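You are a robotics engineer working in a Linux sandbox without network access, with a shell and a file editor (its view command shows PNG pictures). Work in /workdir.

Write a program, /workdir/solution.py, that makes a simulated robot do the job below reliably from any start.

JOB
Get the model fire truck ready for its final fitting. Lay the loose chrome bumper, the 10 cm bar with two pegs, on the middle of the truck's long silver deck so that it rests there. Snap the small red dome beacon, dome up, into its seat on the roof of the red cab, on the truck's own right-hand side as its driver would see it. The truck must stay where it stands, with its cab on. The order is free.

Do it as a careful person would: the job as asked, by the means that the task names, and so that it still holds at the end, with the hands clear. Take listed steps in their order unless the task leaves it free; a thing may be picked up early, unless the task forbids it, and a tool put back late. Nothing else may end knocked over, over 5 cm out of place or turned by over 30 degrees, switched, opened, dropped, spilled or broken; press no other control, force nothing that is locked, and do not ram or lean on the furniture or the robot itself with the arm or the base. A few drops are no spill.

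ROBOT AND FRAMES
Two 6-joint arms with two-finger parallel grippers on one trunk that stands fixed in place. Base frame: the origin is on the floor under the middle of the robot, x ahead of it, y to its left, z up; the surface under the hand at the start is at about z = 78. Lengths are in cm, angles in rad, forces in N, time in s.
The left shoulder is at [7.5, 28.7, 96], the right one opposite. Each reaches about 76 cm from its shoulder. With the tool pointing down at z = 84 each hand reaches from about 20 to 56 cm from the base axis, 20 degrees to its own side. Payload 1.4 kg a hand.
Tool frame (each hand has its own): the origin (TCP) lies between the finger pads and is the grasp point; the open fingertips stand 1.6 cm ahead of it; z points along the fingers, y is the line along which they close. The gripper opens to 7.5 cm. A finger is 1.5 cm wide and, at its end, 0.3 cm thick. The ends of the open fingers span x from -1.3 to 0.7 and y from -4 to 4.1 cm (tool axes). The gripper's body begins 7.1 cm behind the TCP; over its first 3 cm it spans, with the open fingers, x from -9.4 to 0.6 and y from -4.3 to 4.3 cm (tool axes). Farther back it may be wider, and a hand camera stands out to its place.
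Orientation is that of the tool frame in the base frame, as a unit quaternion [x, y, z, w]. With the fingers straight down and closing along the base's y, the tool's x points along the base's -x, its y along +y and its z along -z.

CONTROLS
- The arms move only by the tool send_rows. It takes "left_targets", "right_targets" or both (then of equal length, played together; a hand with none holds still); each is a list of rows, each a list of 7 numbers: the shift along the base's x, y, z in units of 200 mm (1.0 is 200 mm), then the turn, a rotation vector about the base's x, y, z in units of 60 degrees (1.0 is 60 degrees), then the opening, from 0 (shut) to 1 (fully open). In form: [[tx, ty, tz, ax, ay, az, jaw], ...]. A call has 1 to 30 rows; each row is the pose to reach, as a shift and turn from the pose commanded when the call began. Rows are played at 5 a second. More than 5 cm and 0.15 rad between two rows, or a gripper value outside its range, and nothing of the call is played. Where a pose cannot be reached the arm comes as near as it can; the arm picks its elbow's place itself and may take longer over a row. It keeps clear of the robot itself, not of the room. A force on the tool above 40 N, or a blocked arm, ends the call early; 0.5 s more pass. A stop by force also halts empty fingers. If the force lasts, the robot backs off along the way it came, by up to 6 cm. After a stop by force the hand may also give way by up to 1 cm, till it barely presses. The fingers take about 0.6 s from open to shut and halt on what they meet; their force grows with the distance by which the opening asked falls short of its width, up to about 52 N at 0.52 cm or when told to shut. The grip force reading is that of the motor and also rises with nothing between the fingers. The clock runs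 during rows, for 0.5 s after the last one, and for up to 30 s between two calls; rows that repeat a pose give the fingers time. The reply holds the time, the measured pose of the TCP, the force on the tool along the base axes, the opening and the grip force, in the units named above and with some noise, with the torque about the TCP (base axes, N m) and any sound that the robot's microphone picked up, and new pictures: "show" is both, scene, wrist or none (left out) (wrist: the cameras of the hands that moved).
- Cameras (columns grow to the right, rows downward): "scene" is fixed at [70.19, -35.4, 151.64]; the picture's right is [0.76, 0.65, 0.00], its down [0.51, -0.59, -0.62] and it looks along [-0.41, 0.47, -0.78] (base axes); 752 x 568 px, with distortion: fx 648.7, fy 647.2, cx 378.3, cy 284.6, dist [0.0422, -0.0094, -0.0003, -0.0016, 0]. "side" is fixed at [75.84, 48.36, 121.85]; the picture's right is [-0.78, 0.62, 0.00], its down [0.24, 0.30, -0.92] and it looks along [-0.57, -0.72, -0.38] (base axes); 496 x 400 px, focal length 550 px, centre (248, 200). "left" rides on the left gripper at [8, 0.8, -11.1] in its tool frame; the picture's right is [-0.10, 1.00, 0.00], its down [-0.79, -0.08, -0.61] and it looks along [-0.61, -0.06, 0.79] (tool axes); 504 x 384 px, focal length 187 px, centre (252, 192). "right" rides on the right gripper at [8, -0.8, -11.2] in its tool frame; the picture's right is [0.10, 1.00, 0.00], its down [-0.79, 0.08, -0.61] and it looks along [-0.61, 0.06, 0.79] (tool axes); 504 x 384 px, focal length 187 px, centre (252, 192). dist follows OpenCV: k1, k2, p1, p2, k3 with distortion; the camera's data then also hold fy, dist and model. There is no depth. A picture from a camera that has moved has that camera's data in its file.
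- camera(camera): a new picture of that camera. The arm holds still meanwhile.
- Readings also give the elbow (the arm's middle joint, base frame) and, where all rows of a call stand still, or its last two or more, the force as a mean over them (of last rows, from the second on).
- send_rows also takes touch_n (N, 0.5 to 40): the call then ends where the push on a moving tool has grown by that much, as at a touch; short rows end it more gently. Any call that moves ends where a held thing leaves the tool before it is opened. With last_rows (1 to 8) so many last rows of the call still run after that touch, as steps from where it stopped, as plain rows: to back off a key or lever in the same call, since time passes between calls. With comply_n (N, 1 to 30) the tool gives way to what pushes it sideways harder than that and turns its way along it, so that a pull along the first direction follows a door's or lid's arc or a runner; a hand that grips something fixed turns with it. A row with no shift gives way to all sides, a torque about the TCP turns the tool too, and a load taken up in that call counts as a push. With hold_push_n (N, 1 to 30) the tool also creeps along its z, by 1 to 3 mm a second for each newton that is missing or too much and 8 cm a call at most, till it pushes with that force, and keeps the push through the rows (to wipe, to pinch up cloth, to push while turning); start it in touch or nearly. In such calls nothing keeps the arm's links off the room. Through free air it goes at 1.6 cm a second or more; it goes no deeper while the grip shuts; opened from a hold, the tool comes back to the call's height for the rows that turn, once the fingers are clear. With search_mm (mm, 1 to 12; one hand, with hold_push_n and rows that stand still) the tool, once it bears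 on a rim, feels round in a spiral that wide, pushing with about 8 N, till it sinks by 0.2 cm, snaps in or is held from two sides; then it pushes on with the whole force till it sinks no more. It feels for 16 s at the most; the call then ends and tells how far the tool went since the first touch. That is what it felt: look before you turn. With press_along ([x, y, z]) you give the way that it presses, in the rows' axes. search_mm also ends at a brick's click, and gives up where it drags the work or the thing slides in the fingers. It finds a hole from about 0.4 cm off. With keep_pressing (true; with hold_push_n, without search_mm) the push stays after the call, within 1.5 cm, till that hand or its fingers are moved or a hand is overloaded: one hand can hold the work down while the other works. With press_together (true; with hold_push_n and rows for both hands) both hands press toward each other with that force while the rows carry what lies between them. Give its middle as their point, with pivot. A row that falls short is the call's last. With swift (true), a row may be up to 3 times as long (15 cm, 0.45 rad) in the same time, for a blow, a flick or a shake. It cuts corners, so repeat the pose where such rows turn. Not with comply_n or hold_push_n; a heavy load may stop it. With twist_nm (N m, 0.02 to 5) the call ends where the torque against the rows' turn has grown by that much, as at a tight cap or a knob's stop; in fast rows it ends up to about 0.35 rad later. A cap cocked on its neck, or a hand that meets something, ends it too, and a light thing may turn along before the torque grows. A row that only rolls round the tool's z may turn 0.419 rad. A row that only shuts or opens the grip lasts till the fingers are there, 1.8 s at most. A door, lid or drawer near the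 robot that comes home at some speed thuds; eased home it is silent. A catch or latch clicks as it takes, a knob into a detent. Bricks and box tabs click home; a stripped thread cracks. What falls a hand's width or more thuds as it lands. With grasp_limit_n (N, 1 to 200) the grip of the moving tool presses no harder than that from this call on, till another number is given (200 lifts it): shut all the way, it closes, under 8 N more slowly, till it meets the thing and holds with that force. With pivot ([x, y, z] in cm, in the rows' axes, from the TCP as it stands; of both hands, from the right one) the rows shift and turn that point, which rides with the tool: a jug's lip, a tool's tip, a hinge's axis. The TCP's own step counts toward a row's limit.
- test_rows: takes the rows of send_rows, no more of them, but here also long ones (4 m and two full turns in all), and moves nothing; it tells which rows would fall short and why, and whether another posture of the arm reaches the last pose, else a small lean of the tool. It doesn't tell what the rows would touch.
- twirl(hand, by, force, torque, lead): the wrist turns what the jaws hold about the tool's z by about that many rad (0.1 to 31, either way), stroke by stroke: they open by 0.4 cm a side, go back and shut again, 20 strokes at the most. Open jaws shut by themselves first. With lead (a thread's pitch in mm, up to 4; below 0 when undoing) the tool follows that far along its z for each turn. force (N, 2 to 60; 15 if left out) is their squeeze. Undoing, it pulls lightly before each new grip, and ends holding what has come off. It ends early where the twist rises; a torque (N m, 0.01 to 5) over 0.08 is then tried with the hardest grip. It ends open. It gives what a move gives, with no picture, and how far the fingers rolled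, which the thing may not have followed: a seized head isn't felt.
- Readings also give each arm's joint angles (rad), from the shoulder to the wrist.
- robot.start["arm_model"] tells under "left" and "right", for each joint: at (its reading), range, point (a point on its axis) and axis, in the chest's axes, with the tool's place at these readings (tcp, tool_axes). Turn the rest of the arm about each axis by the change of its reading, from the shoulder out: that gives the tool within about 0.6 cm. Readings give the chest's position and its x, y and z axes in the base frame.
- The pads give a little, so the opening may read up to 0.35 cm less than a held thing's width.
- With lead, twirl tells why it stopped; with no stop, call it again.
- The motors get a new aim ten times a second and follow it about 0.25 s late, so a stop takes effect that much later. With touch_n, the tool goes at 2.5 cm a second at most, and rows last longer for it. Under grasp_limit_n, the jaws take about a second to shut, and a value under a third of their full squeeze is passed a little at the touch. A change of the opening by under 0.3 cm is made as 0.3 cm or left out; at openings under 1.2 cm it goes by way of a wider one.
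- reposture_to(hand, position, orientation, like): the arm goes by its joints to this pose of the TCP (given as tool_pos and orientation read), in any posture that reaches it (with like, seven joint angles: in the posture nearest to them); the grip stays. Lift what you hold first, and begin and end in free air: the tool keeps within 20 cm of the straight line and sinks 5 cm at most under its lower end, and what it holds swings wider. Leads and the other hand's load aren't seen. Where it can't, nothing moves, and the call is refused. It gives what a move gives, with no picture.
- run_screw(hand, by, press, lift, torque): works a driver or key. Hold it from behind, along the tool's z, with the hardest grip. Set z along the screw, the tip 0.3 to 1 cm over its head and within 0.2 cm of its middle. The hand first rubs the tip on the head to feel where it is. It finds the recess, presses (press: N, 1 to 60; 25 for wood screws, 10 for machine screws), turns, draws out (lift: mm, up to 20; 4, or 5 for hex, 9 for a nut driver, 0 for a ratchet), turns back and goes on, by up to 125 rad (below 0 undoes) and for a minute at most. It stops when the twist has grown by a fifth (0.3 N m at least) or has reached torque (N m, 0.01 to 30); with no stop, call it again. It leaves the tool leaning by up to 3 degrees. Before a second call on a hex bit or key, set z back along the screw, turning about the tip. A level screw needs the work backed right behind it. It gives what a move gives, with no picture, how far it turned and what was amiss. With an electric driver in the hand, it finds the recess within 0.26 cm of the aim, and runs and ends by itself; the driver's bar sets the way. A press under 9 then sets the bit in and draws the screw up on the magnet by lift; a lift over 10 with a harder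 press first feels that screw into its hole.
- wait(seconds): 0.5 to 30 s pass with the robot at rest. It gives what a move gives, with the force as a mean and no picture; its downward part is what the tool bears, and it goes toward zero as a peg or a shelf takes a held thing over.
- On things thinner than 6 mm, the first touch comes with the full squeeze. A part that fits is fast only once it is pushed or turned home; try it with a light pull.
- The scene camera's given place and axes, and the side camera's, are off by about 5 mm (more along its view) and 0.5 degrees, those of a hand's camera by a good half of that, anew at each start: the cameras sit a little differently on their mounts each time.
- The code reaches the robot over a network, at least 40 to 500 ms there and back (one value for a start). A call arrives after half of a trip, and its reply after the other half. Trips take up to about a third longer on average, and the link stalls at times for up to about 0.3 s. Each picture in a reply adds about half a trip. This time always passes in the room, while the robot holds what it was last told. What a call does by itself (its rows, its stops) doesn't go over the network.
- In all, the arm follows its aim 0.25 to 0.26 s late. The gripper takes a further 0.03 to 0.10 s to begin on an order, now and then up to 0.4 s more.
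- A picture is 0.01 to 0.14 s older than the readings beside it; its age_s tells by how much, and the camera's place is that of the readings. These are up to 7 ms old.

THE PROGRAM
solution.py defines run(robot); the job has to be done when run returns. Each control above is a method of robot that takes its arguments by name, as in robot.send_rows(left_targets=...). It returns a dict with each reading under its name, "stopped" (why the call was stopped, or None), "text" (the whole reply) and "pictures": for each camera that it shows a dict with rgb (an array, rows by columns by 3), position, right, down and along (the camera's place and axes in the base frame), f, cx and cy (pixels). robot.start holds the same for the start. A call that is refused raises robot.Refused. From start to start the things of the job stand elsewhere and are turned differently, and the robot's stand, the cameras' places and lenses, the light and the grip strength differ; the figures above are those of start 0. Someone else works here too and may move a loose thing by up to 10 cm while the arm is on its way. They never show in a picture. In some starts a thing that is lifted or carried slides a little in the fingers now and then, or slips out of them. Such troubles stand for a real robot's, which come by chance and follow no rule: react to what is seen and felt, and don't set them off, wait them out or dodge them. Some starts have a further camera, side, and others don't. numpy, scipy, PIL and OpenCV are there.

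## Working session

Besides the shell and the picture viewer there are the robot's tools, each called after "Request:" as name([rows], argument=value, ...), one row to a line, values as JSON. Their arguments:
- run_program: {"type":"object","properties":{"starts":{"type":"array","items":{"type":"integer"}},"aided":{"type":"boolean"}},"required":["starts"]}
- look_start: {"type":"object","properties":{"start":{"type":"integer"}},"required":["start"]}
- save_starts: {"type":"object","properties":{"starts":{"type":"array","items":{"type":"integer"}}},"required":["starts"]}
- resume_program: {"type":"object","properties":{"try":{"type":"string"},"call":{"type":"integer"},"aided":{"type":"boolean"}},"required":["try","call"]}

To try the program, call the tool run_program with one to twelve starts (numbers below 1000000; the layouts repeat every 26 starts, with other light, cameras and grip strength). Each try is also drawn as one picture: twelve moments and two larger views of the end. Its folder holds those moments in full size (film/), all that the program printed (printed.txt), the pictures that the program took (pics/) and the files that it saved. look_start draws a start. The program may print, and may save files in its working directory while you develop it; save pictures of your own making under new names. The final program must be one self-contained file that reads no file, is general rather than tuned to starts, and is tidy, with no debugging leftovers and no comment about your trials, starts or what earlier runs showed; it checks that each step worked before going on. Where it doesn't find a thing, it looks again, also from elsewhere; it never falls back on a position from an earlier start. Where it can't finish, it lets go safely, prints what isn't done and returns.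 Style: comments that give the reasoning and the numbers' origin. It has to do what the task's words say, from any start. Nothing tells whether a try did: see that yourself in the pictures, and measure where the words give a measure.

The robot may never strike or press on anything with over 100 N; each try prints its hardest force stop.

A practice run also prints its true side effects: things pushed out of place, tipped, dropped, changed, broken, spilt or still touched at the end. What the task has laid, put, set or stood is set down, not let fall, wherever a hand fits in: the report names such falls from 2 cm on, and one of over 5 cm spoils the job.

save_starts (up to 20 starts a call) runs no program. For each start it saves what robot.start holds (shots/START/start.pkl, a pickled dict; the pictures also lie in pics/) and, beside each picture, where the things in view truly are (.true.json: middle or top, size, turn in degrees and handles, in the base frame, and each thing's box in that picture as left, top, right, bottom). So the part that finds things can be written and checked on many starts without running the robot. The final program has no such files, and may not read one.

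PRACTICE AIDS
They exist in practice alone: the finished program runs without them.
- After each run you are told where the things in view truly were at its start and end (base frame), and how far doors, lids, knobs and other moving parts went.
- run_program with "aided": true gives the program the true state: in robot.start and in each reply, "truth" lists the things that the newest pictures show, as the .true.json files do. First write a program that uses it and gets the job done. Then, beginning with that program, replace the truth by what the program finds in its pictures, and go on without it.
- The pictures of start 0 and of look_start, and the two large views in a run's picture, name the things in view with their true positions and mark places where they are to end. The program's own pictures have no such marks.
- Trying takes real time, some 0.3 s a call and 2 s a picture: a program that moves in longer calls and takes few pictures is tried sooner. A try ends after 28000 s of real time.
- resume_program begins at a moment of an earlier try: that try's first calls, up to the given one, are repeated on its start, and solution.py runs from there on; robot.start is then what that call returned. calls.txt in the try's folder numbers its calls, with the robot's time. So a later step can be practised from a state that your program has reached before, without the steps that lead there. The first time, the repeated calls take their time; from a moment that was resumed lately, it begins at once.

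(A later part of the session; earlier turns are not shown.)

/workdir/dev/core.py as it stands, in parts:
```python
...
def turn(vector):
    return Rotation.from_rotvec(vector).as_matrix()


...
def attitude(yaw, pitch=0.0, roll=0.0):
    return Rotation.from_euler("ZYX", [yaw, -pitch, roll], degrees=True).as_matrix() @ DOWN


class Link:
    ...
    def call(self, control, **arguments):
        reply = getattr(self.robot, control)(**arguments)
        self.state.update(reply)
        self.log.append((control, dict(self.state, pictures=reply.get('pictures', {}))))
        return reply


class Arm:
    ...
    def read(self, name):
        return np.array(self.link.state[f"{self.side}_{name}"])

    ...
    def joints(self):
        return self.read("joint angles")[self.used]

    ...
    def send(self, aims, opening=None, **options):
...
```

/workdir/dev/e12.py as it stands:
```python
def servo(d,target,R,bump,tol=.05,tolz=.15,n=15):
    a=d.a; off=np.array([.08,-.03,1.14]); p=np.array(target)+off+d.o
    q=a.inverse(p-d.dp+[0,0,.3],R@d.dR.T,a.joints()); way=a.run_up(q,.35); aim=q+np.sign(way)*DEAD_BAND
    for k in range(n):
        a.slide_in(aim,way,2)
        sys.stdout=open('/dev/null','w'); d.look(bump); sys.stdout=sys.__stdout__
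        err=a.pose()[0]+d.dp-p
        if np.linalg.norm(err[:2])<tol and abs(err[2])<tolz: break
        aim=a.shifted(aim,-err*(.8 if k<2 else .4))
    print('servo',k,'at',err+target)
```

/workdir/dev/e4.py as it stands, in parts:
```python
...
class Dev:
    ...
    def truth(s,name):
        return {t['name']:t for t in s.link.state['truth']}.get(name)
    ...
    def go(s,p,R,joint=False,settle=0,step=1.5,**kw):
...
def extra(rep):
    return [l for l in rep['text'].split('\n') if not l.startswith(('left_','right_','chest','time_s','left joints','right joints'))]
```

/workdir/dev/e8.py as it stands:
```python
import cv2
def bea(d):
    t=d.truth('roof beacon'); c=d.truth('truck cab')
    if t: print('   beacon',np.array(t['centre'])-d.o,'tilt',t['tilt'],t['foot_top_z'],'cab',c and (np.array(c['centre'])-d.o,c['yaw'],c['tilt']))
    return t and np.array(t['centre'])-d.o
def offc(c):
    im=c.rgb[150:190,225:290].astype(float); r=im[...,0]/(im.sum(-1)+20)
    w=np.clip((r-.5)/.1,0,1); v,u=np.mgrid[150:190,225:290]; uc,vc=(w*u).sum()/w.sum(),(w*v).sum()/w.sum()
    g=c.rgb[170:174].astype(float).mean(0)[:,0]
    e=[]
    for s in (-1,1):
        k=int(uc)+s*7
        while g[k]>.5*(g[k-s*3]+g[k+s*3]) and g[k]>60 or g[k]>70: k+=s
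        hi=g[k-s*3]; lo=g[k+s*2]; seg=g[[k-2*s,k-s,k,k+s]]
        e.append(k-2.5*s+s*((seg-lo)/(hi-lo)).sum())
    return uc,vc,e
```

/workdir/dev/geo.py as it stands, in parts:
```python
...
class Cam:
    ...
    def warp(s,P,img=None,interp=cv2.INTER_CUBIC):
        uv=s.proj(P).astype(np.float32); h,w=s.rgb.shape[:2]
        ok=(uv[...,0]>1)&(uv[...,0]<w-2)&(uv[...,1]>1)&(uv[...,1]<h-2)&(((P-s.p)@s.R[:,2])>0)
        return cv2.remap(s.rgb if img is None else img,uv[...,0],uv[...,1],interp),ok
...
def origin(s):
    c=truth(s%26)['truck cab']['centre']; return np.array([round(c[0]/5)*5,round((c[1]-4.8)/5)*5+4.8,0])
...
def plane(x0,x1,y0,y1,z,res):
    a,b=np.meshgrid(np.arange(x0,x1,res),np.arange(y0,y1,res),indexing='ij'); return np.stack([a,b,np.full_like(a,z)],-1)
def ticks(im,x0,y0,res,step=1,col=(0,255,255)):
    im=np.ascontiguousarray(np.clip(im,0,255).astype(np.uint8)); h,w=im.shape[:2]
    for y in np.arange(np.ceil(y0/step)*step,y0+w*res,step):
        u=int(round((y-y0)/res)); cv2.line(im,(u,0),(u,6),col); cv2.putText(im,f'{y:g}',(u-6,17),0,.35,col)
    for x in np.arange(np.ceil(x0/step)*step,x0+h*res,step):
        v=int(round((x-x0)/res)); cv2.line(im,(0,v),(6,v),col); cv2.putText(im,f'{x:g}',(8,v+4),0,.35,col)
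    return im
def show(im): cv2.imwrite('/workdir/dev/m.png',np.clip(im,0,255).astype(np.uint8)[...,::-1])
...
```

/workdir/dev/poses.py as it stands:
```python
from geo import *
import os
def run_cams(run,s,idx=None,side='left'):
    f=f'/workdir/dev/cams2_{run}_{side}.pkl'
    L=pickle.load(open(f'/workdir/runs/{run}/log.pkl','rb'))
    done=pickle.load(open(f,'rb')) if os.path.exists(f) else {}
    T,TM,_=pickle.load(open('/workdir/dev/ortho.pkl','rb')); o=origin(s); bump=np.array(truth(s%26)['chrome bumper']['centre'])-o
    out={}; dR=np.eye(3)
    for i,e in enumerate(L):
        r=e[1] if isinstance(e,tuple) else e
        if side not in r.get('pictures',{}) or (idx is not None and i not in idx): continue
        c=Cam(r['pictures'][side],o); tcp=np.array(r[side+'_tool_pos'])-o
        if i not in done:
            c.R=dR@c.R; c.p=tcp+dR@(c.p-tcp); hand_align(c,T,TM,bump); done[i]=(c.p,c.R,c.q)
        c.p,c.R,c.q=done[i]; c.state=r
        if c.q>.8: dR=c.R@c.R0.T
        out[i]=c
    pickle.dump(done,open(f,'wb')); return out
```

```bash
cd /workdir/dev; cat > lg.py <<'E'
import sys,pickle,numpy as np
np.set_printoptions(precision=2,suppress=True,linewidth=200)
L=pickle.load(open(f'/workdir/runs/{sys.argv[1]}/log.pkl','rb'))
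lo,hi=(int(sys.argv[2]),int(sys.argv[3])) if len(sys.argv)>2 else (0,999)
for i,(c,s) in enumerate(L):
    if not lo<=i<hi: continue
    ex=[l[:150] for l in s['text'].split('\n') if not l.startswith(('left_','right_','chest','time_s','left joints','right joints'))]
    if c=='camera':
        T={t['name']:t for t in s.get('truth',[])}; b=T.get('roof beacon'); k=T.get('truck cab')
        if b and k: print('      rel',np.array(b['centre'])-k['centre'],b['tilt'],'cab',k['centre'],k['tilt'])
    else: print(i,c[:6],'%.1f'%s['time_s'],s['left_tool_pos'],s['left_wrist_force'],s['left_gripper_width'],ex or '')
E
python3 lg.py 017_start5 8 52; python3 -c "
import pickle
L=pickle.load(open('/workdir/runs/017_start5/log.pkl','rb')); print(list(L[12][1]))"
```

```text
8 send_r 96.1 [42.63, 15.43, 89.07] [-1.5, 0.6, 0.9] 0.78 
      rel [2.6 0.5 4.3] 4 cab [40.0, 14.8, 83.8] 0
10 send_r 99.6 [42.67, 15.39, 89.18] [-2.0, 2.2, 0.8] 0.78 
      rel [2.6 0.4 4.5] 4 cab [40.0, 14.8, 83.8] 0
12 send_r 104.0 [42.81, 15.3, 88.76] [4.0, -2.2, 8.4] 0.78 
      rel [2.8 0.4 4.2] 4 cab [40.0, 14.7, 83.7] 2
14 send_r 108.0 [42.83, 15.54, 88.27] [1.7, -1.1, 15.7] 0.79 
      rel [2.8 0.9 4.1] 3 cab [40.0, 14.4, 83.4] 9
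16 send_r 112.6 [42.91, 15.55, 88.17] [-2.2, 1.2, 25.8] 0.79 
      rel [2.7 0.9 4.1] 1 cab [40.1, 14.4, 83.4] 9
18 send_r 117.2 [42.94, 13.7, 88.3] [-3.5, 3.1, 10.4] 0.78 
19 send_r 118.8 [42.92, 13.22, 88.54] [1.0, 0.2, 4.9] 0.78 
20 send_r 120.8 [42.74, 13.03, 88.87] [-3.6, 2.5, 7.7] 0.78 
      rel [2.7 0.2 4.2] 4 cab [40.0, 12.6, 83.8] 0
22 send_r 124.5 [42.73, 13.03, 88.89] [-0.5, 0.6, 7.2] 0.78 
      rel [2.7 0.2 4.2] 4 cab [40.0, 12.6, 83.8] 0
24 send_r 127.8 [42.63, 13.03, 88.91] [2.2, 0.4, 6.3] 0.78 
      rel [2.7 0.3 4.2] 4 cab [39.9, 12.5, 83.8] 0
26 send_r 131.3 [42.6, 13.07, 88.92] [-1.5, 2.5, 5.6] 0.78 
      rel [2.6 0.3 4.2] 4 cab [39.9, 12.5, 83.8] 0
28 send_r 135.1 [42.56, 13.13, 88.91] [-0.8, 0.7, 5.0] 0.78 
      rel [2.6 0.3 4.2] 5 cab [39.9, 12.6, 83.8] 0
30 send_r 138.8 [42.39, 13.15, 88.94] [-1.5, 1.5, 6.5] 0.79 
      rel [2.4 0.3 4.2] 5 cab [39.9, 12.6, 83.8] 0
32 send_r 142.3 [42.42, 13.14, 88.95] [-1.4, 0.6, 5.3] 0.79 
      rel [2.4 0.3 4.2] 5 cab [39.9, 12.6, 83.8] 0
34 send_r 145.9 [42.58, 13.14, 88.96] [-1.0, 0.2, 5.3] 0.78 
      rel [2.5 0.2 4.2] 5 cab [39.9, 12.6, 83.8] 0
36 send_r 149.8 [42.67, 13.06, 88.94] [-3.1, 2.3, 3.6] 0.78 
      rel [2.7 0.2 4.2] 4 cab [39.9, 12.6, 83.8] 0
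38 send_r 153.3 [42.94, 13.17, 88.91] [0.9, -0.8, 3.5] 0.78 
      rel [2.9 0.3 4.2] 4 cab [39.9, 12.6, 83.8] 0
40 send_r 157.4 [42.85, 13.2, 88.91] [-2.6, 1.5, 2.3] 0.78 
      rel [2.9 0.3 4.2] 4 cab [39.9, 12.6, 83.8] 0
42 send_r 161.3 [42.72, 13.24, 88.95] [-0.9, 0.8, 2.6] 0.78 
      rel [2.7 0.4 4.2] 4 cab [39.9, 12.6, 83.8] 0
44 send_r 164.9 [42.87, 13.19, 88.91] [1.8, 0.0, 2.6] 0.79 
      rel [2.9 0.3 4.2] 4 cab [39.9, 12.6, 83.8] 0
46 send_r 168.8 [42.83, 13.21, 88.94] [0.5, 0.0, 1.9] 0.78 
      rel [2.8 0.3 4.2] 4 cab [39.9, 12.6, 83.8] 0
48 send_r 172.4 [42.7, 13.25, 88.95] [-0.3, 0.9, 2.1] 0.78 
      rel [2.7 0.4 4.2] 4 cab [39.9, 12.6, 83.8] 0
50 send_r 176.4 [42.71, 13.23, 88.85] [5.9, -2.9, 8.6] 0.78 
      rel [2.7 0.4 4.2] 4 cab [39.9, 12.6, 83.8] 0
['stopped', 'text', 'time_s', 'left_tool_pos', 'left_orientation', 'left_wrist_force', 'left_moment', 'left_gripper_width', 'left_grasp_force', 'left_joint angles', 'left_elbow', 'right_tool_pos', 'right_orientation', 'right_wrist_force', 'right_moment', 'right_gripper_width', 'right_grasp_force', 'right_joint angles', 'right_elbow', 'chest position', 'chest axes', 'taken', 'truth', 'pictures', 'arm_model', "left joints allow a turn about the tool's z of", 'left_mean force', 'right_mean force']
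```

```bash
cd /workdir/dev; cat >> e12.py <<'E'
def rel(d,tag=''):
    d.link.call('camera',camera='left'); b=d.truth('roof beacon'); k=d.truth('truck cab'); a=d.a
    print(tag,a.read('tool_pos'),a.read('wrist_force'),a.read('gripper_width'),'rel',b and np.array(b['centre'])-k['centre'],b and b['tilt'],'cab',np.array(k['centre'])-d.o,k['tilt'])
def mv(d,v,n=2,jaw=0,**kw):
    r=d.link.call('send_rows',left_targets=[[*(np.array(v)/20*(i+1)/n),0,0,0,jaw] for i in range(n)],**kw)
    if extra(r) or r['stopped']: print(r['stopped'],extra(r))
    return r
E
cat > e13.py <<'E'
def run(robot):
    d=Dev(robot); a=d.a
    try:
        d.o=geo.origin(5); a.jaw=0
        rel(d,'start')
        for k in range(7): mv(d,[0,0,.5]); rel(d,'up')
    finally:
        pickle.dump(d.link.log,open('log.pkl','wb'))
E
cat core.py e4.py e8.py e12.py e13.py > ../solution.py; tail -2 ../runs/016*/calls.txt
```

```text
146 240.1 s send_rows
147 240.2 s camera
```

Request:
resume_program(try="016_start5", call=147, aided=true)

```text
start 5: the program ran to its end; ended at 248 s after 15 calls; force stops 0; side effects: beacon is still touched; picture: runs/018_start5/film.png
truly, at the start (base frame, cm): chrome bumper middle [51.8, -8.2, 79.4], turned 76.0 degrees; truck deck top [40.2, -3.8, 83.8], turned -90.0 degrees; truck cab middle [40.0, 14.8, 83.8], turned -90.0 degrees; boom rest middle [40.0, 7.3, 85.1], turned -90.0 degrees; front left wheel middle [35.8, 12.5, 80.1], turned to -0.0 degrees (shut 0.0, open 360.0); front right wheel middle [44.2, 12.5, 80.1], turned to -0.0 degrees (shut 0.0, open 360.0); model fire truck middle [39.9, -2.9, 82.1], turned -90.0 degrees; roof beacon middle [52.0, 12.0, 78.6], turned -90.0 degrees; rear left wheel middle [36.5, -15.4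, 80.1], turned to -0.0 degrees (shut 0.0, open 360.0); rear right wheel middle [43.4, -15.4, 80.1], turned to -0.0 degrees (shut 0.0, open 360.0); wax tin middle [60.5, -43.0, 78.7], turned -90.0 degrees; dusting brush middle [55.7, -63.4, 78.5], turned -89.0 degrees; cement brush middle [59.5, -61.1, 78.3], turned -92.0 degrees; wide paint brush middle [63.0, -61.2, 78.4], turned -86.0 degrees
truly, at the end (base frame, cm): chrome bumper middle [51.8, -8.2, 79.4], turned 76.0 degrees; truck deck top [40.2, -4.0, 83.8], turned -90.0 degrees; truck cab middle [39.9, 14.7, 83.8], turned -90.0 degrees; roof beacon middle [42.4, 13.4, 88.8], turned -90.0 degrees; boom rest middle [40.0, 7.1, 85.1], turned -90.0 degrees; front right wheel middle [44.2, 12.3, 80.1], turned to 5.6 degrees (shut 0.0, open 360.0); model fire truck middle [39.9, -3.1, 82.1], turned -90.0 degrees; rear right wheel middle [43.4, -15.6, 80.1], turned to 4.8 degrees (shut 0.0, open 360.0); rear left wheel middle [36.5, -15.6, 80.1], turned to 3.5 degrees (shut 0.0, open 360.0); wax tin middle [60.5, -43.0, 78.7], turned -90.0 degrees
truly, parts that move: front left wheel turns from 0 (shut) to 360 (open) degrees: -0 at the start, -0 to -0 on the way, -0 at the end; front right wheel turns from 0 (shut) to 360 (open) degrees: -0 at the start, -0 to 6 on the way, 5.6 at the end; rear left wheel turns from 0 (shut) to 360 (open) degrees: -0 at the start, -0 to 3.8 on the way, 3.5 at the end; rear right wheel turns from 0 (shut) to 360 (open) degrees: -0 at the start, -0 to 4.8 on the way, 4.8 at the end
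start [42.83 13.5  88.81] [ 3.2 -1.6 11.1] 0.79 rel [ 2.8 -1.5  4.2] 3 cab [-0.1 -0.1 83.8] 0
up [42.8  13.45 88.83] [-1.   0.7  8.6] 0.79 rel [ 2.8 -1.5  4.2] 3 cab [-0.1 -0.1 83.8] 0
up [42.81 13.46 88.86] [-2.2  1.4  5.6] 0.79 rel [ 2.8 -1.5  4.2] 3 cab [-0.1 -0.1 83.8] 0
up [42.82 13.5  88.91] [-5.2  2.2  2.7] 0.78 rel [ 2.8 -1.5  4.2] 3 cab [-0.1 -0.1 83.8] 0
up [42.76 13.51 88.97] [-7.1  3.4 -0.8] 0.78 rel [ 2.8 -1.4  4.2] 3 cab [-0.1 -0.1 83.8] 0
up [42.62 13.58 89.14] [-4.9  2.8 -1. ] 0.78 rel [ 2.6 -1.3  4.4] 4 cab [-0.1 -0.1 83.8] 0
up [42.57 13.62 89.48] [-4.1  2.  -1.6] 0.78 rel [ 2.6 -1.3  4.7] 4 cab [-0.1 -0.1 83.8] 0
up [42.51 13.62 89.76] [-3.8  2.  -1.2] 0.78 rel [ 2.5 -1.3  5. ] 4 cab [-0.1 -0.1 83.8] 0
```

```bash
cd /workdir/dev; cat > e13.py <<'E'
def run(robot):
    d=Dev(robot); a=d.a
    try:
        d.o=geo.origin(5); bump=np.array([11.8,-23,79]); a.jaw=0
        d.dp=np.array([-.06,-.46,.2]); d.dR=turn(np.radians([-2.27,-.93,-.37]))
        R=attitude(-90,10); off=np.array([.1,0,1.15]); y=-1.52
        d.go(np.array([2.65,y,91])+off,R,step=.5); d.go(np.array([2.65,y,88.8])+off,R,step=.3)
        servo(d,np.array([2.64,y,88.25]),R,bump); rel(d)
        for F in (6,12,18,24):
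            r=a.send([a.aim]*10,hold_push_n=F,press_along=[0,0,-1]); print('PRESS',F,r['stopped'],extra(r)); rel(d)
        r=a.send([a.aim]*10,hold_push_n=20,press_along=[0,0,-1],search_mm=4); print('SEARCH',r['stopped'],extra(r)); rel(d)
        for k in range(6): mv(d,[0,0,1]); rel(d,'up')
    finally:
        pickle.dump(d.link.log,open('log.pkl','wb'))
E
cat core.py e4.py e8.py e12.py e13.py > ../solution.py
```

```text
(no output)
```

Request:
resume_program(try="015_start5", call=57, aided=true)

```text
start 5: the program ran to its end; ended at 143 s after 39 calls; force stops 0; side effects: beacon is still touched; picture: runs/019_start5/film.png
truly, at the start (base frame, cm): chrome bumper middle [51.8, -8.2, 79.4], turned 76.0 degrees; truck deck top [40.2, -3.8, 83.8], turned -90.0 degrees; truck cab middle [40.0, 14.8, 83.8], turned -90.0 degrees; boom rest middle [40.0, 7.3, 85.1], turned -90.0 degrees; front left wheel middle [35.8, 12.5, 80.1], turned to -0.0 degrees (shut 0.0, open 360.0); front right wheel middle [44.2, 12.5, 80.1], turned to -0.0 degrees (shut 0.0, open 360.0); model fire truck middle [39.9, -2.9, 82.1], turned -90.0 degrees; roof beacon middle [52.0, 12.0, 78.6], turned -90.0 degrees; rear left wheel middle [36.5, -15.4, 80.1], turned to -0.0 degrees (shut 0.0, open 360.0); rear right wheel middle [43.4, -15.4, 80.1], turned to -0.0 degrees (shut 0.0, open 360.0); wax tin middle [60.5, -43.0, 78.7], turned -90.0 degrees; dusting brush middle [55.7, -63.4, 78.5], turned -89.0 degrees; cement brush middle [59.5, -61.1, 78.3], turned -92.0 degrees; wide paint brush middle [63.0, -61.2, 78.4], turned -86.0 degrees
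truly, at the end (base frame, cm): chrome bumper middle [51.8, -8.2, 79.4], turned 76.0 degrees; truck deck top [40.2, -4.0, 83.8], turned -90.0 degrees; truck cab middle [39.8, 14.5, 83.8], turned -89.0 degrees; roof beacon middle [41.3, 13.4, 90.9], turned -91.0 degrees; boom rest middle [40.0, 7.1, 85.1], turned -90.0 degrees; front right wheel middle [44.2, 12.3, 80.1], turned to 5.6 degrees (shut 0.0, open 360.0); model fire truck middle [39.9, -3.1, 82.1], turned -90.0 degrees; rear right wheel middle [43.4, -15.6, 80.1], turned to 10.1 degrees (shut 0.0, open 360.0); rear left wheel middle [36.5, -15.6, 80.1], turned to -5.2 degrees (shut 0.0, open 360.0); wax tin middle [60.5, -43.0, 78.7], turned -90.0 degrees
truly, parts that move: front left wheel turns from 0 (shut) to 360 (open) degrees: -0 at the start, -0 to -0 on the way, -0 at the end; front right wheel turns from 0 (shut) to 360 (open) degrees: -0 at the start, -0.6 to 8.6 on the way, 5.6 at the end; rear left wheel turns from 0 (shut) to 360 (open) degrees: -0 at the start, -5.2 to 1.8 on the way, -5.2 at the end; rear right wheel turns from 0 (shut) to 360 (open) degrees: -0 at the start, -0.6 to 13 on the way, 10.1 at the end
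go [ 2.75 -1.52 92.15] err [ 0.01  0.21 -0.05] [ 0.3   0.34 -0.36] F [ 2.7 -2.2 -1. ] w 0.78 None []
go [ 2.75 -1.52 89.95] err [ 0.08  0.08 -0.3 ] [ 0.06  0.1  -0.25] F [-0.1 -1.2  1.8] w 0.78 None []
servo 6 at [ 2.65 -1.5  88.34]
 [42.68 13.53 89.26] [-0.5  0.5  2.5] 0.78 rel [ 2.6 -1.5  4.5] 4 cab [ 0.   0.  83.8] 0
PRESS 6 None []
 [42.74 13.46 88.91] [ 4.6 -0.9  7.1] 0.79 rel [ 2.7 -1.5  4.2] 4 cab [ 0.   0.  83.8] 0
PRESS 12 None []
 [42.79 13.33 88.83] [ 3.  -1.3 12.6] 0.79 rel [ 2.7 -1.5  4.2] 3 cab [ 0.  -0.2 83.8] 0
PRESS 18 None []
 [42.8  13.34 88.78] [ 0.4 -0.9 17.5] 0.79 rel [ 2.7 -1.4  4.2] 3 cab [ 0.  -0.3 83.8] 0
PRESS 24 None []
 [42.8  13.32 88.72] [-1.5  0.3 24. ] 0.79 rel [ 2.7 -1.5  4.2] 2 cab [ 0.  -0.3 83.8] 0
SEARCH None ['the left tool went since the first touch: [0.01, -0.12, 0.03]']
 [42.79 13.29 88.82] [ 0.7 -1.1 12.1] 0.78 rel [ 2.6 -1.5  4.2] 1 cab [ 0.1 -0.4 83.8] 0
up [42.77 13.31 88.87] [-4.3  1.3  4.8] 0.78 rel [ 2.7 -1.5  4.2] 1 cab [ 0.  -0.4 83.8] 0
up [42.12 13.47 89.  ] [-6.4  3.2  0.6] 0.78 rel [ 2.3 -1.4  4.3] 2 cab [-0.2 -0.3 83.8] 0
up [41.48 13.7  89.5 ] [-5.7  2.3 -0.4] 0.78 rel [ 1.5 -1.1  4.8] 4 cab [-0.2 -0.3 83.8] 0
up [41.42 13.7  90.26] [-4.3  2.6 -1.3] 0.78 rel [ 1.5 -1.1  5.5] 4 cab [-0.2 -0.3 83.8] 0
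up [41.42 13.8  90.97] [-7.2  3.5 -2.6] 0.78 rel [ 1.5 -1.1  6.3] 4 cab [-0.2 -0.3 83.8] 0
up [41.47 13.72 91.91] [-3.7  2.7 -2.1] 0.78 rel [ 1.5 -1.1  7.1] 5 cab [-0.2 -0.3 83.8] 0
```

```bash
cd /workdir/dev; cat > t1.py <<'E'
from poses import *
A=run_cams('015_start5',5); B=run_cams('005_start0',0,range(0,10))
ims=[]
for c in [A[3],A[7],B[2],B[3],B[4],B[5]]:
    P=plane(-5,5,-5,6,87.4,.033); im,ok=c.warp(P); g=np.log(im.astype(np.float32)+8); g=g-cv2.GaussianBlur(g,(0,0),10)
    ims.append(ticks(.5*im+64+g*300,-5,-5,.033))
show(np.vstack([np.hstack(ims[:3]),np.hstack(ims[3:])]))
E
python3 t1.py; python3 - <<'E'
import json,glob
n={}
for f in glob.glob('/workdir/shots/*/pics/*.true.json'):
    j=json.load(open(f))
    for t in j['things']: n.setdefault(t['name'],set()).update(t.keys())
    n.setdefault('_top',set()).update(j.keys())
for k,v in n.items(): print(k,sorted(v))
E
```

```text
chrome bumper ['box', 'centre', 'foot_top_z', 'name', 'size', 'tilt', 'yaw']
truck deck ['name', 'size', 'top', 'yaw']
truck cab ['box', 'centre', 'foot_top_z', 'name', 'size', 'tilt', 'yaw']
rear left wheel ['axis', 'box', 'centre', 'moves', 'name', 'now', 'pivot', 'shut_open']
model fire truck ['box', 'centre', 'foot_top_z', 'name', 'size', 'tilt', 'yaw']
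boom rest ['box', 'centre', 'foot_top_z', 'name', 'size', 'tilt', 'yaw']
rear right wheel ['axis', 'box', 'centre', 'moves', 'name', 'now', 'pivot', 'shut_open']
front left wheel ['axis', 'box', 'centre', 'moves', 'name', 'now', 'pivot', 'shut_open']
front right wheel ['axis', 'box', 'centre', 'moves', 'name', 'now', 'pivot', 'shut_open']
roof beacon ['box', 'centre', 'foot_top_z', 'name', 'size', 'tilt', 'yaw']
_top ['things', 'time_s']
wax tin ['box', 'centre', 'foot_top_z', 'name', 'size', 'tilt', 'yaw']
dusting brush ['box', 'centre', 'foot_top_z', 'name', 'size', 'tilt', 'yaw']
cement brush ['box', 'centre', 'foot_top_z', 'name', 'size', 'tilt', 'yaw']
wide paint brush ['box', 'centre', 'foot_top_z', 'name', 'size', 'tilt', 'yaw']
```

View /workdir/dev/m.png

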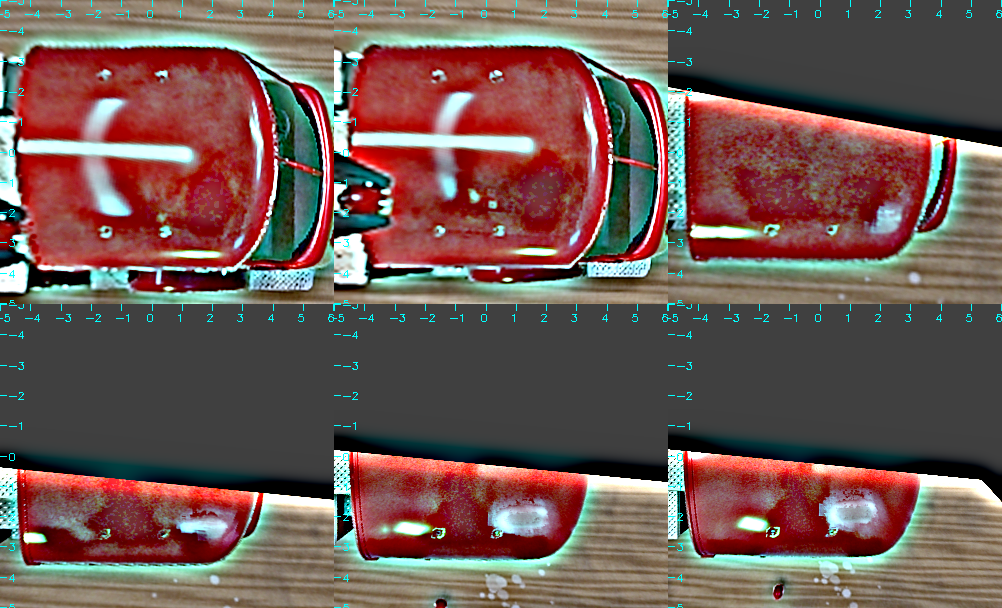

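```bash
cd /workdir/dev; cat > e13.py <<'E'
def run(robot):
    d=Dev(robot); a=d.a
    try:
        d.o=geo.origin(5); bump=np.array([11.8,-23,79]); a.jaw=0
        d.dp=np.array([-.06,-.46,.2]); d.dR=turn(np.radians([-2.27,-.93,-.37]))
        R=attitude(-90,10); off=np.array([.1,0,1.15]); sh=np.zeros(3)
        for y,F in ((.42,8),(-1.52,12),(.42,8)):
            d.go(np.array([2.65,y,91])+off+sh,R,step=.5); d.go(np.array([2.65,y,88.8])+off+sh,R,step=.3)
            servo(d,np.array([2.66,y,88.25])+sh,R,bump); rel(d); t=d.link.state['time_s']
            r=a.send([a.aim]*10,hold_push_n=F,press_along=[0,0,-1],search_mm=4); print('SEARCH',r['stopped'],extra(r),r['time_s']-t); rel(d)
            z=a.read('tool_pos')[2]
            while a.read('tool_pos')[2]<z+.8: mv(d,[0,0,1]); rel(d,'up')
            sh[:2]=(np.array(d.truth('truck cab')['centre'])-d.o)[:2]; a.aim=a.joints()
    finally:
        pickle.dump(d.link.log,open('log.pkl','wb'))
E
cat core.py e4.py e8.py e12.py e13.py > ../solution.py
```

```text
(no output)
```

Request:
resume_program(try="015_start5", call=57, aided=true)

```text
start 5: the program ran to its end; ended at 167 s after 49 calls; force stops 0; side effects: beacon is still touched; picture: runs/020_start5/film.png
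truly, at the start (base frame, cm): chrome bumper middle [51.8, -8.2, 79.4], turned 76.0 degrees; truck deck top [40.2, -3.8, 83.8], turned -90.0 degrees; truck cab middle [40.0, 14.8, 83.8], turned -90.0 degrees; boom rest middle [40.0, 7.3, 85.1], turned -90.0 degrees; front left wheel middle [35.8, 12.5, 80.1], turned to -0.0 degrees (shut 0.0, open 360.0); front right wheel middle [44.2, 12.5, 80.1], turned to -0.0 degrees (shut 0.0, open 360.0); model fire truck middle [39.9, -2.9, 82.1], turned -90.0 degrees; roof beacon middle [52.0, 12.0, 78.6], turned -90.0 degrees; rear left wheel middle [36.5, -15.4, 80.1], turned to -0.0 degrees (shut 0.0, open 360.0); rear right wheel middle [43.4, -15.4, 80.1], turned to -0.0 degrees (shut 0.0, open 360.0); wax tin middle [60.5, -43.0, 78.7], turned -90.0 degrees; dusting brush middle [55.7, -63.4, 78.5], turned -89.0 degrees; cement brush middle [59.5, -61.1, 78.3], turned -92.0 degrees; wide paint brush middle [63.0, -61.2, 78.4], turned -86.0 degrees
truly, at the end (base frame, cm): chrome bumper middle [51.8, -8.2, 79.4], turned 76.0 degrees; truck deck top [39.9, -3.8, 83.8], turned -91.0 degrees; truck cab middle [40.0, 15.0, 83.8], turned -91.0 degrees; roof beacon middle [42.6, 15.4, 89.0], turned -89.0 degrees; boom rest middle [39.9, 7.4, 85.1], turned -91.0 degrees; front right wheel middle [44.3, 12.4, 80.1], turned to 1.1 degrees (shut 0.0, open 360.0); model fire truck middle [39.7, -2.9, 82.1], turned -91.0 degrees; rear right wheel middle [43.0, -15.4, 80.1], turned to -5.5 degrees (shut 0.0, open 360.0); rear left wheel middle [36.1, -15.3, 80.1], turned to -6.8 degrees (shut 0.0, open 360.0); ladder bracket middle [81.4, 1.6, 78.5], turned 63.0 degrees; wax tin middle [60.5, -43.0, 78.7], turned -90.0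 degrees
truly, parts that move: front left wheel turns from 0 (shut) to 360 (open) degrees: -0 at the start, -0 to -0 on the way, -0 at the end; front right wheel turns from 0 (shut) to 360 (open) degrees: -0 at the start, -4.5 to 15.3 on the way, 1.1 at the end; rear left wheel turns from 0 (shut) to 360 (open) degrees: -0 at the start, -6.8 to -0 on the way, -6.8 at the end; rear right wheel turns from 0 (shut) to 360 (open) degrees: -0 at the start, -5.5 to 15.8 on the way, -5.5 at the end
rvo 2 at [ 2.69  0.43 88.3 ]
 [42.71 15.43 89.18] [-0.5  1.   1.1] 0.78 rel [2.7 0.5 4.4] 4 cab [ 0.   0.  83.8] 0
SEARCH stopped in row 10 (left hand): it sank and bears again, or is held from two sides; the commanded pose is now the measured one ['the left tool went since the first touch: [0.02, -0.36, 0.05]', 'stopped in row 10 (left hand): it sank and bears again, or is held from two sides; the commanded pose is now the measured one'] 9.0
 [42.76 15.09 88.95] [ 0.6 -0.9  2.2] 0.78 rel [2.7 0.3 4.2] 3 cab [ 0.  -0.3 83.8] 0
up [42.63 15.17 89.19] [-2.9  1.1 -1.1] 0.78 rel [2.5 0.4 4.5] 3 cab [ 0.  -0.3 83.8] 0
up [42.63 15.17 89.91] [ 1.2 -1.2 -1.6] 0.78 rel [2.5 0.4 5.2] 4 cab [ 0.  -0.3 83.8] 0
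go [ 2.75 -1.82 92.15] err [-0.03 -0.04  0.01] [-0.1   0.08  0.1 ] F [-2.8  1.   0.6] w 0.78 None []
go [ 2.75 -1.82 89.95] err [ 0.22 -0.    0.26] [-0.19 -0.19 -0.21] F [-0.7  0.1  1.7] w 0.78 None []
servo 3 at [ 2.68 -1.81 88.26]
 [42.74 13.27 89.17] [-1.2  0.2  0.1] 0.78 rel [ 2.6 -1.5  4.4] 4 cab [ 0.  -0.3 83.8] 0
SEARCH None ['the left tool went since the first touch: [0.01, -0.32, 0.02]'] 18.900000000000006
 [42.83 13.12 88.82] [ 2.2 -4.  10.7] 0.79 rel [ 2.6 -1.6  4.2] 3 cab [ 0.1 -0.6 83.8] 0
up [42.85 13.52 88.88] [-1.3 -0.2  5.5] 0.78 rel [ 2.6 -1.5  4.2] 2 cab [ 0.1 -0.2 83.8] 0
up [42.6  13.82 88.96] [-5.4  1.8  0.3] 0.78 rel [ 2.6 -1.5  4.3] 3 cab [-0.1  0.1 83.8] 0
up [42.02 14.13 89.46] [-8.3  3.  -1.5] 0.78 rel [ 2.  -1.2  4.7] 4 cab [-0.1  0.2 83.8] 0
up [41.97 14.16 90.21] [-4.6  1.4 -1.2] 0.78 rel [ 1.9 -1.2  5.4] 4 cab [-0.1  0.2 83.8] 0
go [ 2.65  0.62 92.15] err [0.02 0.09 0.01] [ 0.02  0.37 -0.04] F [ 0.5 -0.7 -1.2] w 0.78 None []
go [ 2.65  0.62 89.95] err [ 0.   -0.04 -0.3 ] [0.19 0.25 0.54] F [0.6 0.6 1.6] w 0.78 None []
servo 1 at [ 2.59  0.59 88.35]
 [42.61 15.62 89.2 ] [-0.3  0.2  2. ] 0.78 rel [2.6 0.4 4.4] 4 cab [-0.1  0.2 83.8] 0
SEARCH stopped in row 10 (left hand): it sank and bears again, or is held from two sides; the commanded pose is now the measured one ['the left tool went since the first touch: [0.13, -0.11, 0.01]', 'stopped in row 10 (left hand): it sank and bears again, or is held from two sides; the commanded pose is now the measured one'] 10.400000000000006
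 [42.76 15.62 88.91] [ 1.  -0.3  2.8] 0.78 rel [2.7 0.4 4.2] 4 cab [ 0.   0.2 83.8] 0
up [42.74 15.61 89.25] [-4.   1.4 -1.8] 0.78 rel [2.6 0.4 4.5] 4 cab [ 0.   0.2 83.8] 0
up [42.72 15.68 89.98] [-1.7  0.4 -1.2] 0.78 rel [2.6 0.4 5.2] 4 cab [ 0.   0.2 83.8] 0
```

```bash
cd /workdir/dev; cat > e13.py <<'E'
def run(robot):
    d=Dev(robot); a=d.a
    try:
        d.o=geo.origin(5); a.jaw=0
        rel(d,'start')
        mv(d,[0,0,0],5,jaw=.3); rel(d,'open')
        for k in range(4): mv(d,[0,0,1],jaw=.3); rel(d,'up')
        d.link.call('camera',camera='side')
    finally:
        pickle.dump(d.link.log,open('log.pkl','wb'))
E
cat core.py e4.py e8.py e12.py e13.py > ../solution.py; python3 lg.py 020_start5 0 49 | grep -v rel | cut -c1-130
```

```text
0 send_r 81.7 [42.76, 15.93, 91.79] [-0.1, -0.8, -1.9] 0.78 
1 send_r 83.9 [42.9, 15.63, 89.56] [1.4, -1.4, 1.7] 0.78 
2 send_r 85.8 [42.69, 15.68, 89.54] [0.2, 0.3, 1.9] 0.78 
4 send_r 89.2 [42.79, 15.58, 89.1] [-0.4, -0.3, 1.7] 0.78 
6 send_r 93.0 [42.71, 15.43, 89.18] [-0.5, 1.0, 1.1] 0.78 
9 send_r 102.0 [42.76, 15.09, 88.95] [0.6, -0.9, 2.2] 0.78 ['the left tool went since the first touch: [0.02, -0.36, 0.05]', 'stop
11 send_r 103.2 [42.63, 15.17, 89.19] [-2.9, 1.1, -1.1] 0.78 
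13 send_r 104.3 [42.63, 15.17, 89.91] [1.2, -1.2, -1.6] 0.78 
15 send_r 106.4 [42.66, 13.17, 91.9] [-2.8, 1.0, 0.6] 0.78 
16 send_r 108.7 [42.91, 13.21, 89.95] [-0.7, 0.1, 1.7] 0.78 
17 send_r 110.7 [42.59, 13.13, 89.23] [0.0, 0.1, 1.0] 0.78 
19 send_r 114.2 [42.62, 13.14, 89.18] [-0.4, 0.6, 1.4] 0.78 
21 send_r 117.6 [42.7, 13.23, 89.25] [0.0, -0.3, 0.8] 0.78 
23 send_r 121.0 [42.74, 13.27, 89.17] [-1.2, 0.2, 0.1] 0.78 
26 send_r 139.9 [42.83, 13.12, 88.82] [2.2, -4.0, 10.7] 0.79 ['the left tool went since the first touch: [0.01, -0.32, 0.02]']
28 send_r 141.0 [42.85, 13.52, 88.88] [-1.3, -0.2, 5.5] 0.78 
30 send_r 142.1 [42.6, 13.82, 88.96] [-5.4, 1.8, 0.3] 0.78 
32 send_r 143.2 [42.02, 14.13, 89.46] [-8.3, 3.0, -1.5] 0.78 
34 send_r 144.3 [41.97, 14.16, 90.21] [-4.6, 1.4, -1.2] 0.78 
36 send_r 146.2 [42.65, 15.82, 91.93] [0.5, -0.7, -1.2] 0.78 
37 send_r 148.6 [42.63, 15.69, 89.42] [0.6, 0.6, 1.6] 0.78 
38 send_r 150.6 [42.61, 15.69, 89.27] [0.6, 0.5, 1.9] 0.78 
40 send_r 153.9 [42.61, 15.62, 89.2] [-0.3, 0.2, 2.0] 0.78 
43 send_r 164.3 [42.76, 15.62, 88.91] [1.0, -0.3, 2.8] 0.78 ['the left tool went since the first touch: [0.13, -0.11, 0.01]', 'sto
45 send_r 165.4 [42.74, 15.61, 89.25] [-4.0, 1.4, -1.8] 0.78 
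47 send_r 166.5 [42.72, 15.68, 89.98] [-1.7, 0.4, -1.2] 0.78 
```

Request:
resume_program(try="020_start5", call=67, aided=true)

```text
start 5: the program ran to its end; ended at 108 s after 12 calls; force stops 0; side effects: none; picture: runs/021_start5/film.png
truly, at the start (base frame, cm): chrome bumper middle [51.8, -8.2, 79.4], turned 76.0 degrees; truck deck top [40.2, -3.8, 83.8], turned -90.0 degrees; truck cab middle [40.0, 14.8, 83.8], turned -90.0 degrees; boom rest middle [40.0, 7.3, 85.1], turned -90.0 degrees; front left wheel middle [35.8, 12.5, 80.1], turned to -0.0 degrees (shut 0.0, open 360.0); front right wheel middle [44.2, 12.5, 80.1], turned to -0.0 degrees (shut 0.0, open 360.0); model fire truck middle [39.9, -2.9, 82.1], turned -90.0 degrees; roof beacon middle [52.0, 12.0, 78.6], turned -90.0 degrees; rear left wheel middle [36.5, -15.4, 80.1], turned to -0.0 degrees (shut 0.0, open 360.0); rear right wheel middle [43.4, -15.4, 80.1], turned to -0.0 degrees (shut 0.0, open 360.0); wax tin middle [60.5, -43.0, 78.7], turned -90.0 degrees; dusting brush middle [55.7, -63.4, 78.5], turned -89.0 degrees; cement brush middle [59.5, -61.1, 78.3], turned -92.0 degrees; wide paint brush middle [63.0, -61.2, 78.4], turned -86.0 degrees
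truly, at the end (base frame, cm): chrome bumper middle [51.8, -8.2, 79.4], turned 76.0 degrees; truck deck top [40.3, -4.6, 83.8], turned -89.0 degrees; truck cab middle [39.8, 14.1, 83.8], turned -88.0 degrees; roof beacon middle [42.4, 14.5, 87.9], turned -68.0 degrees; boom rest middle [40.0, 6.5, 85.1], turned -89.0 degrees; front right wheel middle [44.2, 11.7, 80.1], turned to 22.0 degrees (shut 0.0, open 360.0); model fire truck middle [40.1, -3.8, 82.1], turned -89.0 degrees; rear right wheel middle [43.7, -16.2, 80.1], turned to 1.0 degrees (shut 0.0, open 360.0); rear left wheel middle [36.8, -16.3, 80.1], turned to -0.7 degrees (shut 0.0, open 360.0); ladder bracket middle [81.4, 1.6, 78.5], turned 63.0 degrees; wax tin middle [60.5, -43.0, 78.7], turned -90.0 degrees
truly, parts that move: front left wheel turns from 0 (shut) to 360 (open) degrees: -0 at the start, -0 to -0 on the way, -0 at the end; front right wheel turns from 0 (shut) to 360 (open) degrees: -0 at the start, -0 to 33.1 on the way, 22 at the end; rear left wheel turns from 0 (shut) to 360 (open) degrees: -0 at the start, -0.7 to 0.3 on the way, -0.7 at the end; rear right wheel turns from 0 (shut) to 360 (open) degrees: -0 at the start, -0 to 1.4 on the way, 1 at the end
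start [42.71 15.15 88.94] [ 0.5 -1.1  2.7] 0.79 rel [2.5 0.7 4.1] 3 cab [ 0.1 -0.7 83.9] 3
open [43.07 14.97 89.  ] [-0.6 -0.6  1. ] 2.28 rel [2.6 0.4 4.1] 4 cab [-0.2 -0.7 83.8] 0
up [42.54 15.23 89.18] [-3.5  1.7 -1. ] 2.29 rel [2.6 0.4 4.1] 4 cab [-0.2 -0.7 83.8] 0
up [42.56 15.17 89.97] [-2.8  1.2 -2.3] 2.29 rel [2.6 0.4 4.1] 4 cab [-0.2 -0.7 83.8] 0
up [42.56 15.18 90.83] [-2.7  0.8 -1.4] 2.29 rel [2.6 0.4 4.1] 4 cab [-0.2 -0.7 83.8] 0
up [42.51 15.22 91.58] [ 0.5  0.7 -1.6] 2.29 rel [2.6 0.4 4.1] 4 cab [-0.2 -0.7 83.8] 0
```

Request:
resume_program(try="020_start5", call=86, aided=true)

```text
start 5: the program ran to its end; ended at 147 s after 12 calls; force stops 0; side effects: none; picture: runs/022_start5/film.png
truly, at the start (base frame, cm): chrome bumper middle [51.8, -8.2, 79.4], turned 76.0 degrees; truck deck top [40.2, -3.8, 83.8], turned -90.0 degrees; truck cab middle [40.0, 14.8, 83.8], turned -90.0 degrees; boom rest middle [40.0, 7.3, 85.1], turned -90.0 degrees; front left wheel middle [35.8, 12.5, 80.1], turned to -0.0 degrees (shut 0.0, open 360.0); front right wheel middle [44.2, 12.5, 80.1], turned to -0.0 degrees (shut 0.0, open 360.0); model fire truck middle [39.9, -2.9, 82.1], turned -90.0 degrees; roof beacon middle [52.0, 12.0, 78.6], turned -90.0 degrees; rear left wheel middle [36.5, -15.4, 80.1], turned to -0.0 degrees (shut 0.0, open 360.0); rear right wheel middle [43.4, -15.4, 80.1], turned to -0.0 degrees (shut 0.0, open 360.0); wax tin middle [60.5, -43.0, 78.7], turned -90.0 degrees; dusting brush middle [55.7, -63.4, 78.5], turned -89.0 degrees; cement brush middle [59.5, -61.1, 78.3], turned -92.0 degrees; wide paint brush middle [63.0, -61.2, 78.4], turned -86.0 degrees
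truly, at the end (base frame, cm): chrome bumper middle [51.8, -8.2, 79.4], turned 76.0 degrees; truck deck top [40.0, -4.9, 83.8], turned -91.0 degrees; truck cab middle [39.8, 13.8, 83.8], turned -89.0 degrees; boom rest middle [39.9, 6.3, 85.1], turned -91.0 degrees; front right wheel middle [44.2, 11.3, 80.1], turned to 30.7 degrees (shut 0.0, open 360.0); roof beacon middle [41.1, 19.6, 78.5], turned 101.0 degrees; model fire truck middle [39.7, -4.0, 82.1], turned -91.0 degrees; rear right wheel middle [43.1, -16.5, 80.1], turned to 17.0 degrees (shut 0.0, open 360.0); rear left wheel middle [36.2, -16.5, 80.1], turned to 3.6 degrees (shut 0.0, open 360.0); wax tin middle [60.5, -43.0, 78.7], turned -90.0 degrees
truly, parts that move: front left wheel turns from 0 (shut) to 360 (open) degrees: -0 at the start, -0 to -0 on the way, -0 at the end; front right wheel turns from 0 (shut) to 360 (open) degrees: -0 at the start, -0 to 33.1 on the way, 30.7 at the end; rear left wheel turns from 0 (shut) to 360 (open) degrees: -0 at the start, -0.4 to 6 on the way, 3.6 at the end; rear right wheel turns from 0 (shut) to 360 (open) degrees: -0 at the start, -0 to 17 on the way, 17 at the end
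start [42.67 13.28 88.9 ] [0.5 0.3 5.9] 0.78 rel [ 2.6 -0.8  4.3] 1 cab [ 0.1 -0.9 83.8] 0
None ['heard: thud']
open [43.13 13.1  88.93] [-2.3  1.8  5.9] 2.28 rel [ 1.1  6.2 -5.3] 95 cab [-0.1 -1.1 83.8] 0
up [42.91 13.18 89.03] [-1.6  2.4  0.7] 2.27 rel [ 1.3  5.8 -5.3] 104 cab [-0.2 -1.  83.8] 0
up [42.02 13.55 89.34] [-4.   2.9 -0.3] 2.28 rel [ 1.3  5.8 -5.3] 104 cab [-0.2 -1.  83.8] 0
up [41.93 13.59 89.99] [-3.2  3.1 -1.7] 2.28 rel [ 1.3  5.8 -5.3] 104 cab [-0.2 -1.  83.8] 0
up [41.93 13.59 90.81] [-1.7  1.8 -1.2] 2.28 rel [ 1.3  5.8 -5.3] 104 cab [-0.2 -1.  83.8] 0
```

```bash
cd /workdir/dev; cat > e13.py <<'E'
def run(robot):
    d=Dev(robot); a=d.a
    try:
        d.o=geo.origin(5); a.jaw=0
        rel(d,'start')
        mv(d,[0,0,0],5,jaw=.3); rel(d,'open'); mv(d,[0,0,1],jaw=.3); rel(d,'up')
        for k in range(10): mv(d,[.25,0,0],jaw=.3); rel(d,'side')
        print(d.truth('roof beacon'))
    finally:
        pickle.dump(d.link.log,open('log.pkl','wb'))
E
cat core.py e4.py e8.py e12.py e13.py > ../solution.py
```

```text
(no output)
```

Request:
resume_program(try="020_start5", call=67, aided=true)

```text
start 5: the program ran to its end; ended at 116 s after 25 calls; force stops 0; side effects: beacon is still touched; picture: runs/023_start5/film.png
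truly, at the start (base frame, cm): chrome bumper middle [51.8, -8.2, 79.4], turned 76.0 degrees; truck deck top [40.2, -3.8, 83.8], turned -90.0 degrees; truck cab middle [40.0, 14.8, 83.8], turned -90.0 degrees; boom rest middle [40.0, 7.3, 85.1], turned -90.0 degrees; front left wheel middle [35.8, 12.5, 80.1], turned to -0.0 degrees (shut 0.0, open 360.0); front right wheel middle [44.2, 12.5, 80.1], turned to -0.0 degrees (shut 0.0, open 360.0); model fire truck middle [39.9, -2.9, 82.1], turned -90.0 degrees; roof beacon middle [52.0, 12.0, 78.6], turned -90.0 degrees; rear left wheel middle [36.5, -15.4, 80.1], turned to -0.0 degrees (shut 0.0, open 360.0); rear right wheel middle [43.4, -15.4, 80.1], turned to -0.0 degrees (shut 0.0, open 360.0); wax tin middle [60.5, -43.0, 78.7], turned -90.0 degrees; dusting brush middle [55.7, -63.4, 78.5], turned -89.0 degrees; cement brush middle [59.5, -61.1, 78.3], turned -92.0 degrees; wide paint brush middle [63.0, -61.2, 78.4], turned -86.0 degrees
truly, at the end (base frame, cm): chrome bumper middle [51.8, -8.2, 79.4], turned 76.0 degrees; truck deck top [40.4, -4.4, 83.8], turned -89.0 degrees; truck cab middle [40.2, 14.3, 84.0], turned -91.0 degrees; roof beacon middle [43.1, 14.6, 87.9], turned -75.0 degrees; front right wheel middle [44.2, 11.9, 80.1], turned to 17.2 degrees (shut 0.0, open 360.0); boom rest middle [40.1, 6.7, 85.2], turned -89.0 degrees; model fire truck middle [40.1, -3.6, 82.1], turned -89.0 degrees; rear right wheel middle [43.7, -16.0, 80.1], turned to -4.0 degrees (shut 0.0, open 360.0); rear left wheel middle [36.8, -16.1, 80.2], turned to -2.0 degrees (shut 0.0, open 360.0); ladder bracket middle [81.4, 1.6, 78.5], turned 63.0 degrees; wax tin middle [60.5, -43.0, 78.7], turned -90.0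 degrees
truly, parts that move: front left wheel turns from 0 (shut) to 360 (open) degrees: -0 at the start, -0 to -0 on the way, -0 at the end; front right wheel turns from 0 (shut) to 360 (open) degrees: -0 at the start, -0 to 33.1 on the way, 17.2 at the end; rear left wheel turns from 0 (shut) to 360 (open) degrees: -0 at the start, -2 to 0.3 on the way, -2 at the end; rear right wheel turns from 0 (shut) to 360 (open) degrees: -0 at the start, -4.2 to 1.4 on the way, -4 at the end
start [42.71 15.15 88.94] [ 0.5 -1.1  2.7] 0.79 rel [2.5 0.7 4.1] 3 cab [ 0.1 -0.7 83.9] 3
open [43.07 14.97 89.  ] [-0.6 -0.6  1. ] 2.28 rel [2.6 0.4 4.1] 4 cab [-0.2 -0.7 83.8] 0
up [42.53 15.23 89.16] [-3.5  1.7 -1. ] 2.29 rel [2.6 0.4 4. ] 0 cab [-0.2 -0.7 83.8] 0
side [42.83 15.1  89.54] [-4.6  1.8  0.1] 2.29 rel [2.6 0.4 4. ] 0 cab [-0.2 -0.7 83.8] 0
side [43.02 15.08 89.52] [-4.2  0.9  0.1] 2.29 rel [2.6 0.4 4. ] 0 cab [-0.2 -0.7 83.8] 0
side [43.32 15.04 89.55] [-5.1  2.5 -1.2] 2.29 rel [2.6 0.4 4. ] 0 cab [-0.2 -0.7 83.8] 0
side [43.52 15.03 89.55] [-0.6 -1.   0.5] 2.29 rel [2.6 0.4 4. ] 1 cab [ 0.  -0.7 83.8] 0
side [43.68 15.07 89.55] [-4.9  2.4 -0.8] 2.29 rel [2.6 0.4 4. ] 3 cab [ 0.1 -0.7 83.8] 0
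side [43.8  15.08 89.55] [-5.7  1.3 -0.9] 2.29 rel [2.8 0.3 4.1] 4 cab [ 0.1 -0.6 83.8] 1
side [43.91 15.14 89.6 ] [-5.8  1.6 -0.3] 2.29 rel [2.7 0.3 4. ] 7 cab [ 0.2 -0.5 83.9] 1
side [43.97 15.16 89.62] [-5.7  1.4 -0.1] 2.29 rel [2.8 0.3 4. ] 6 cab [ 0.2 -0.5 83.9] 2
side [44.07 15.18 89.63] [-6.2  1.  -1.3] 2.3 rel [2.8 0.4 4. ] 11 cab [ 0.2 -0.5 83.9] 2
side [44.18 15.13 89.64] [-7.   1.3  0.4] 2.3 rel [2.9 0.3 3.9] 13 cab [ 0.2 -0.5 84. ] 3
{'name': 'roof beacon', 'centre': [43.1, 14.6, 87.9], 'size': [0.9, 0.9, 1.2], 'yaw': -75.0, 'tilt': 13, 'foot_top_z': [87.2, 88.6]}
```

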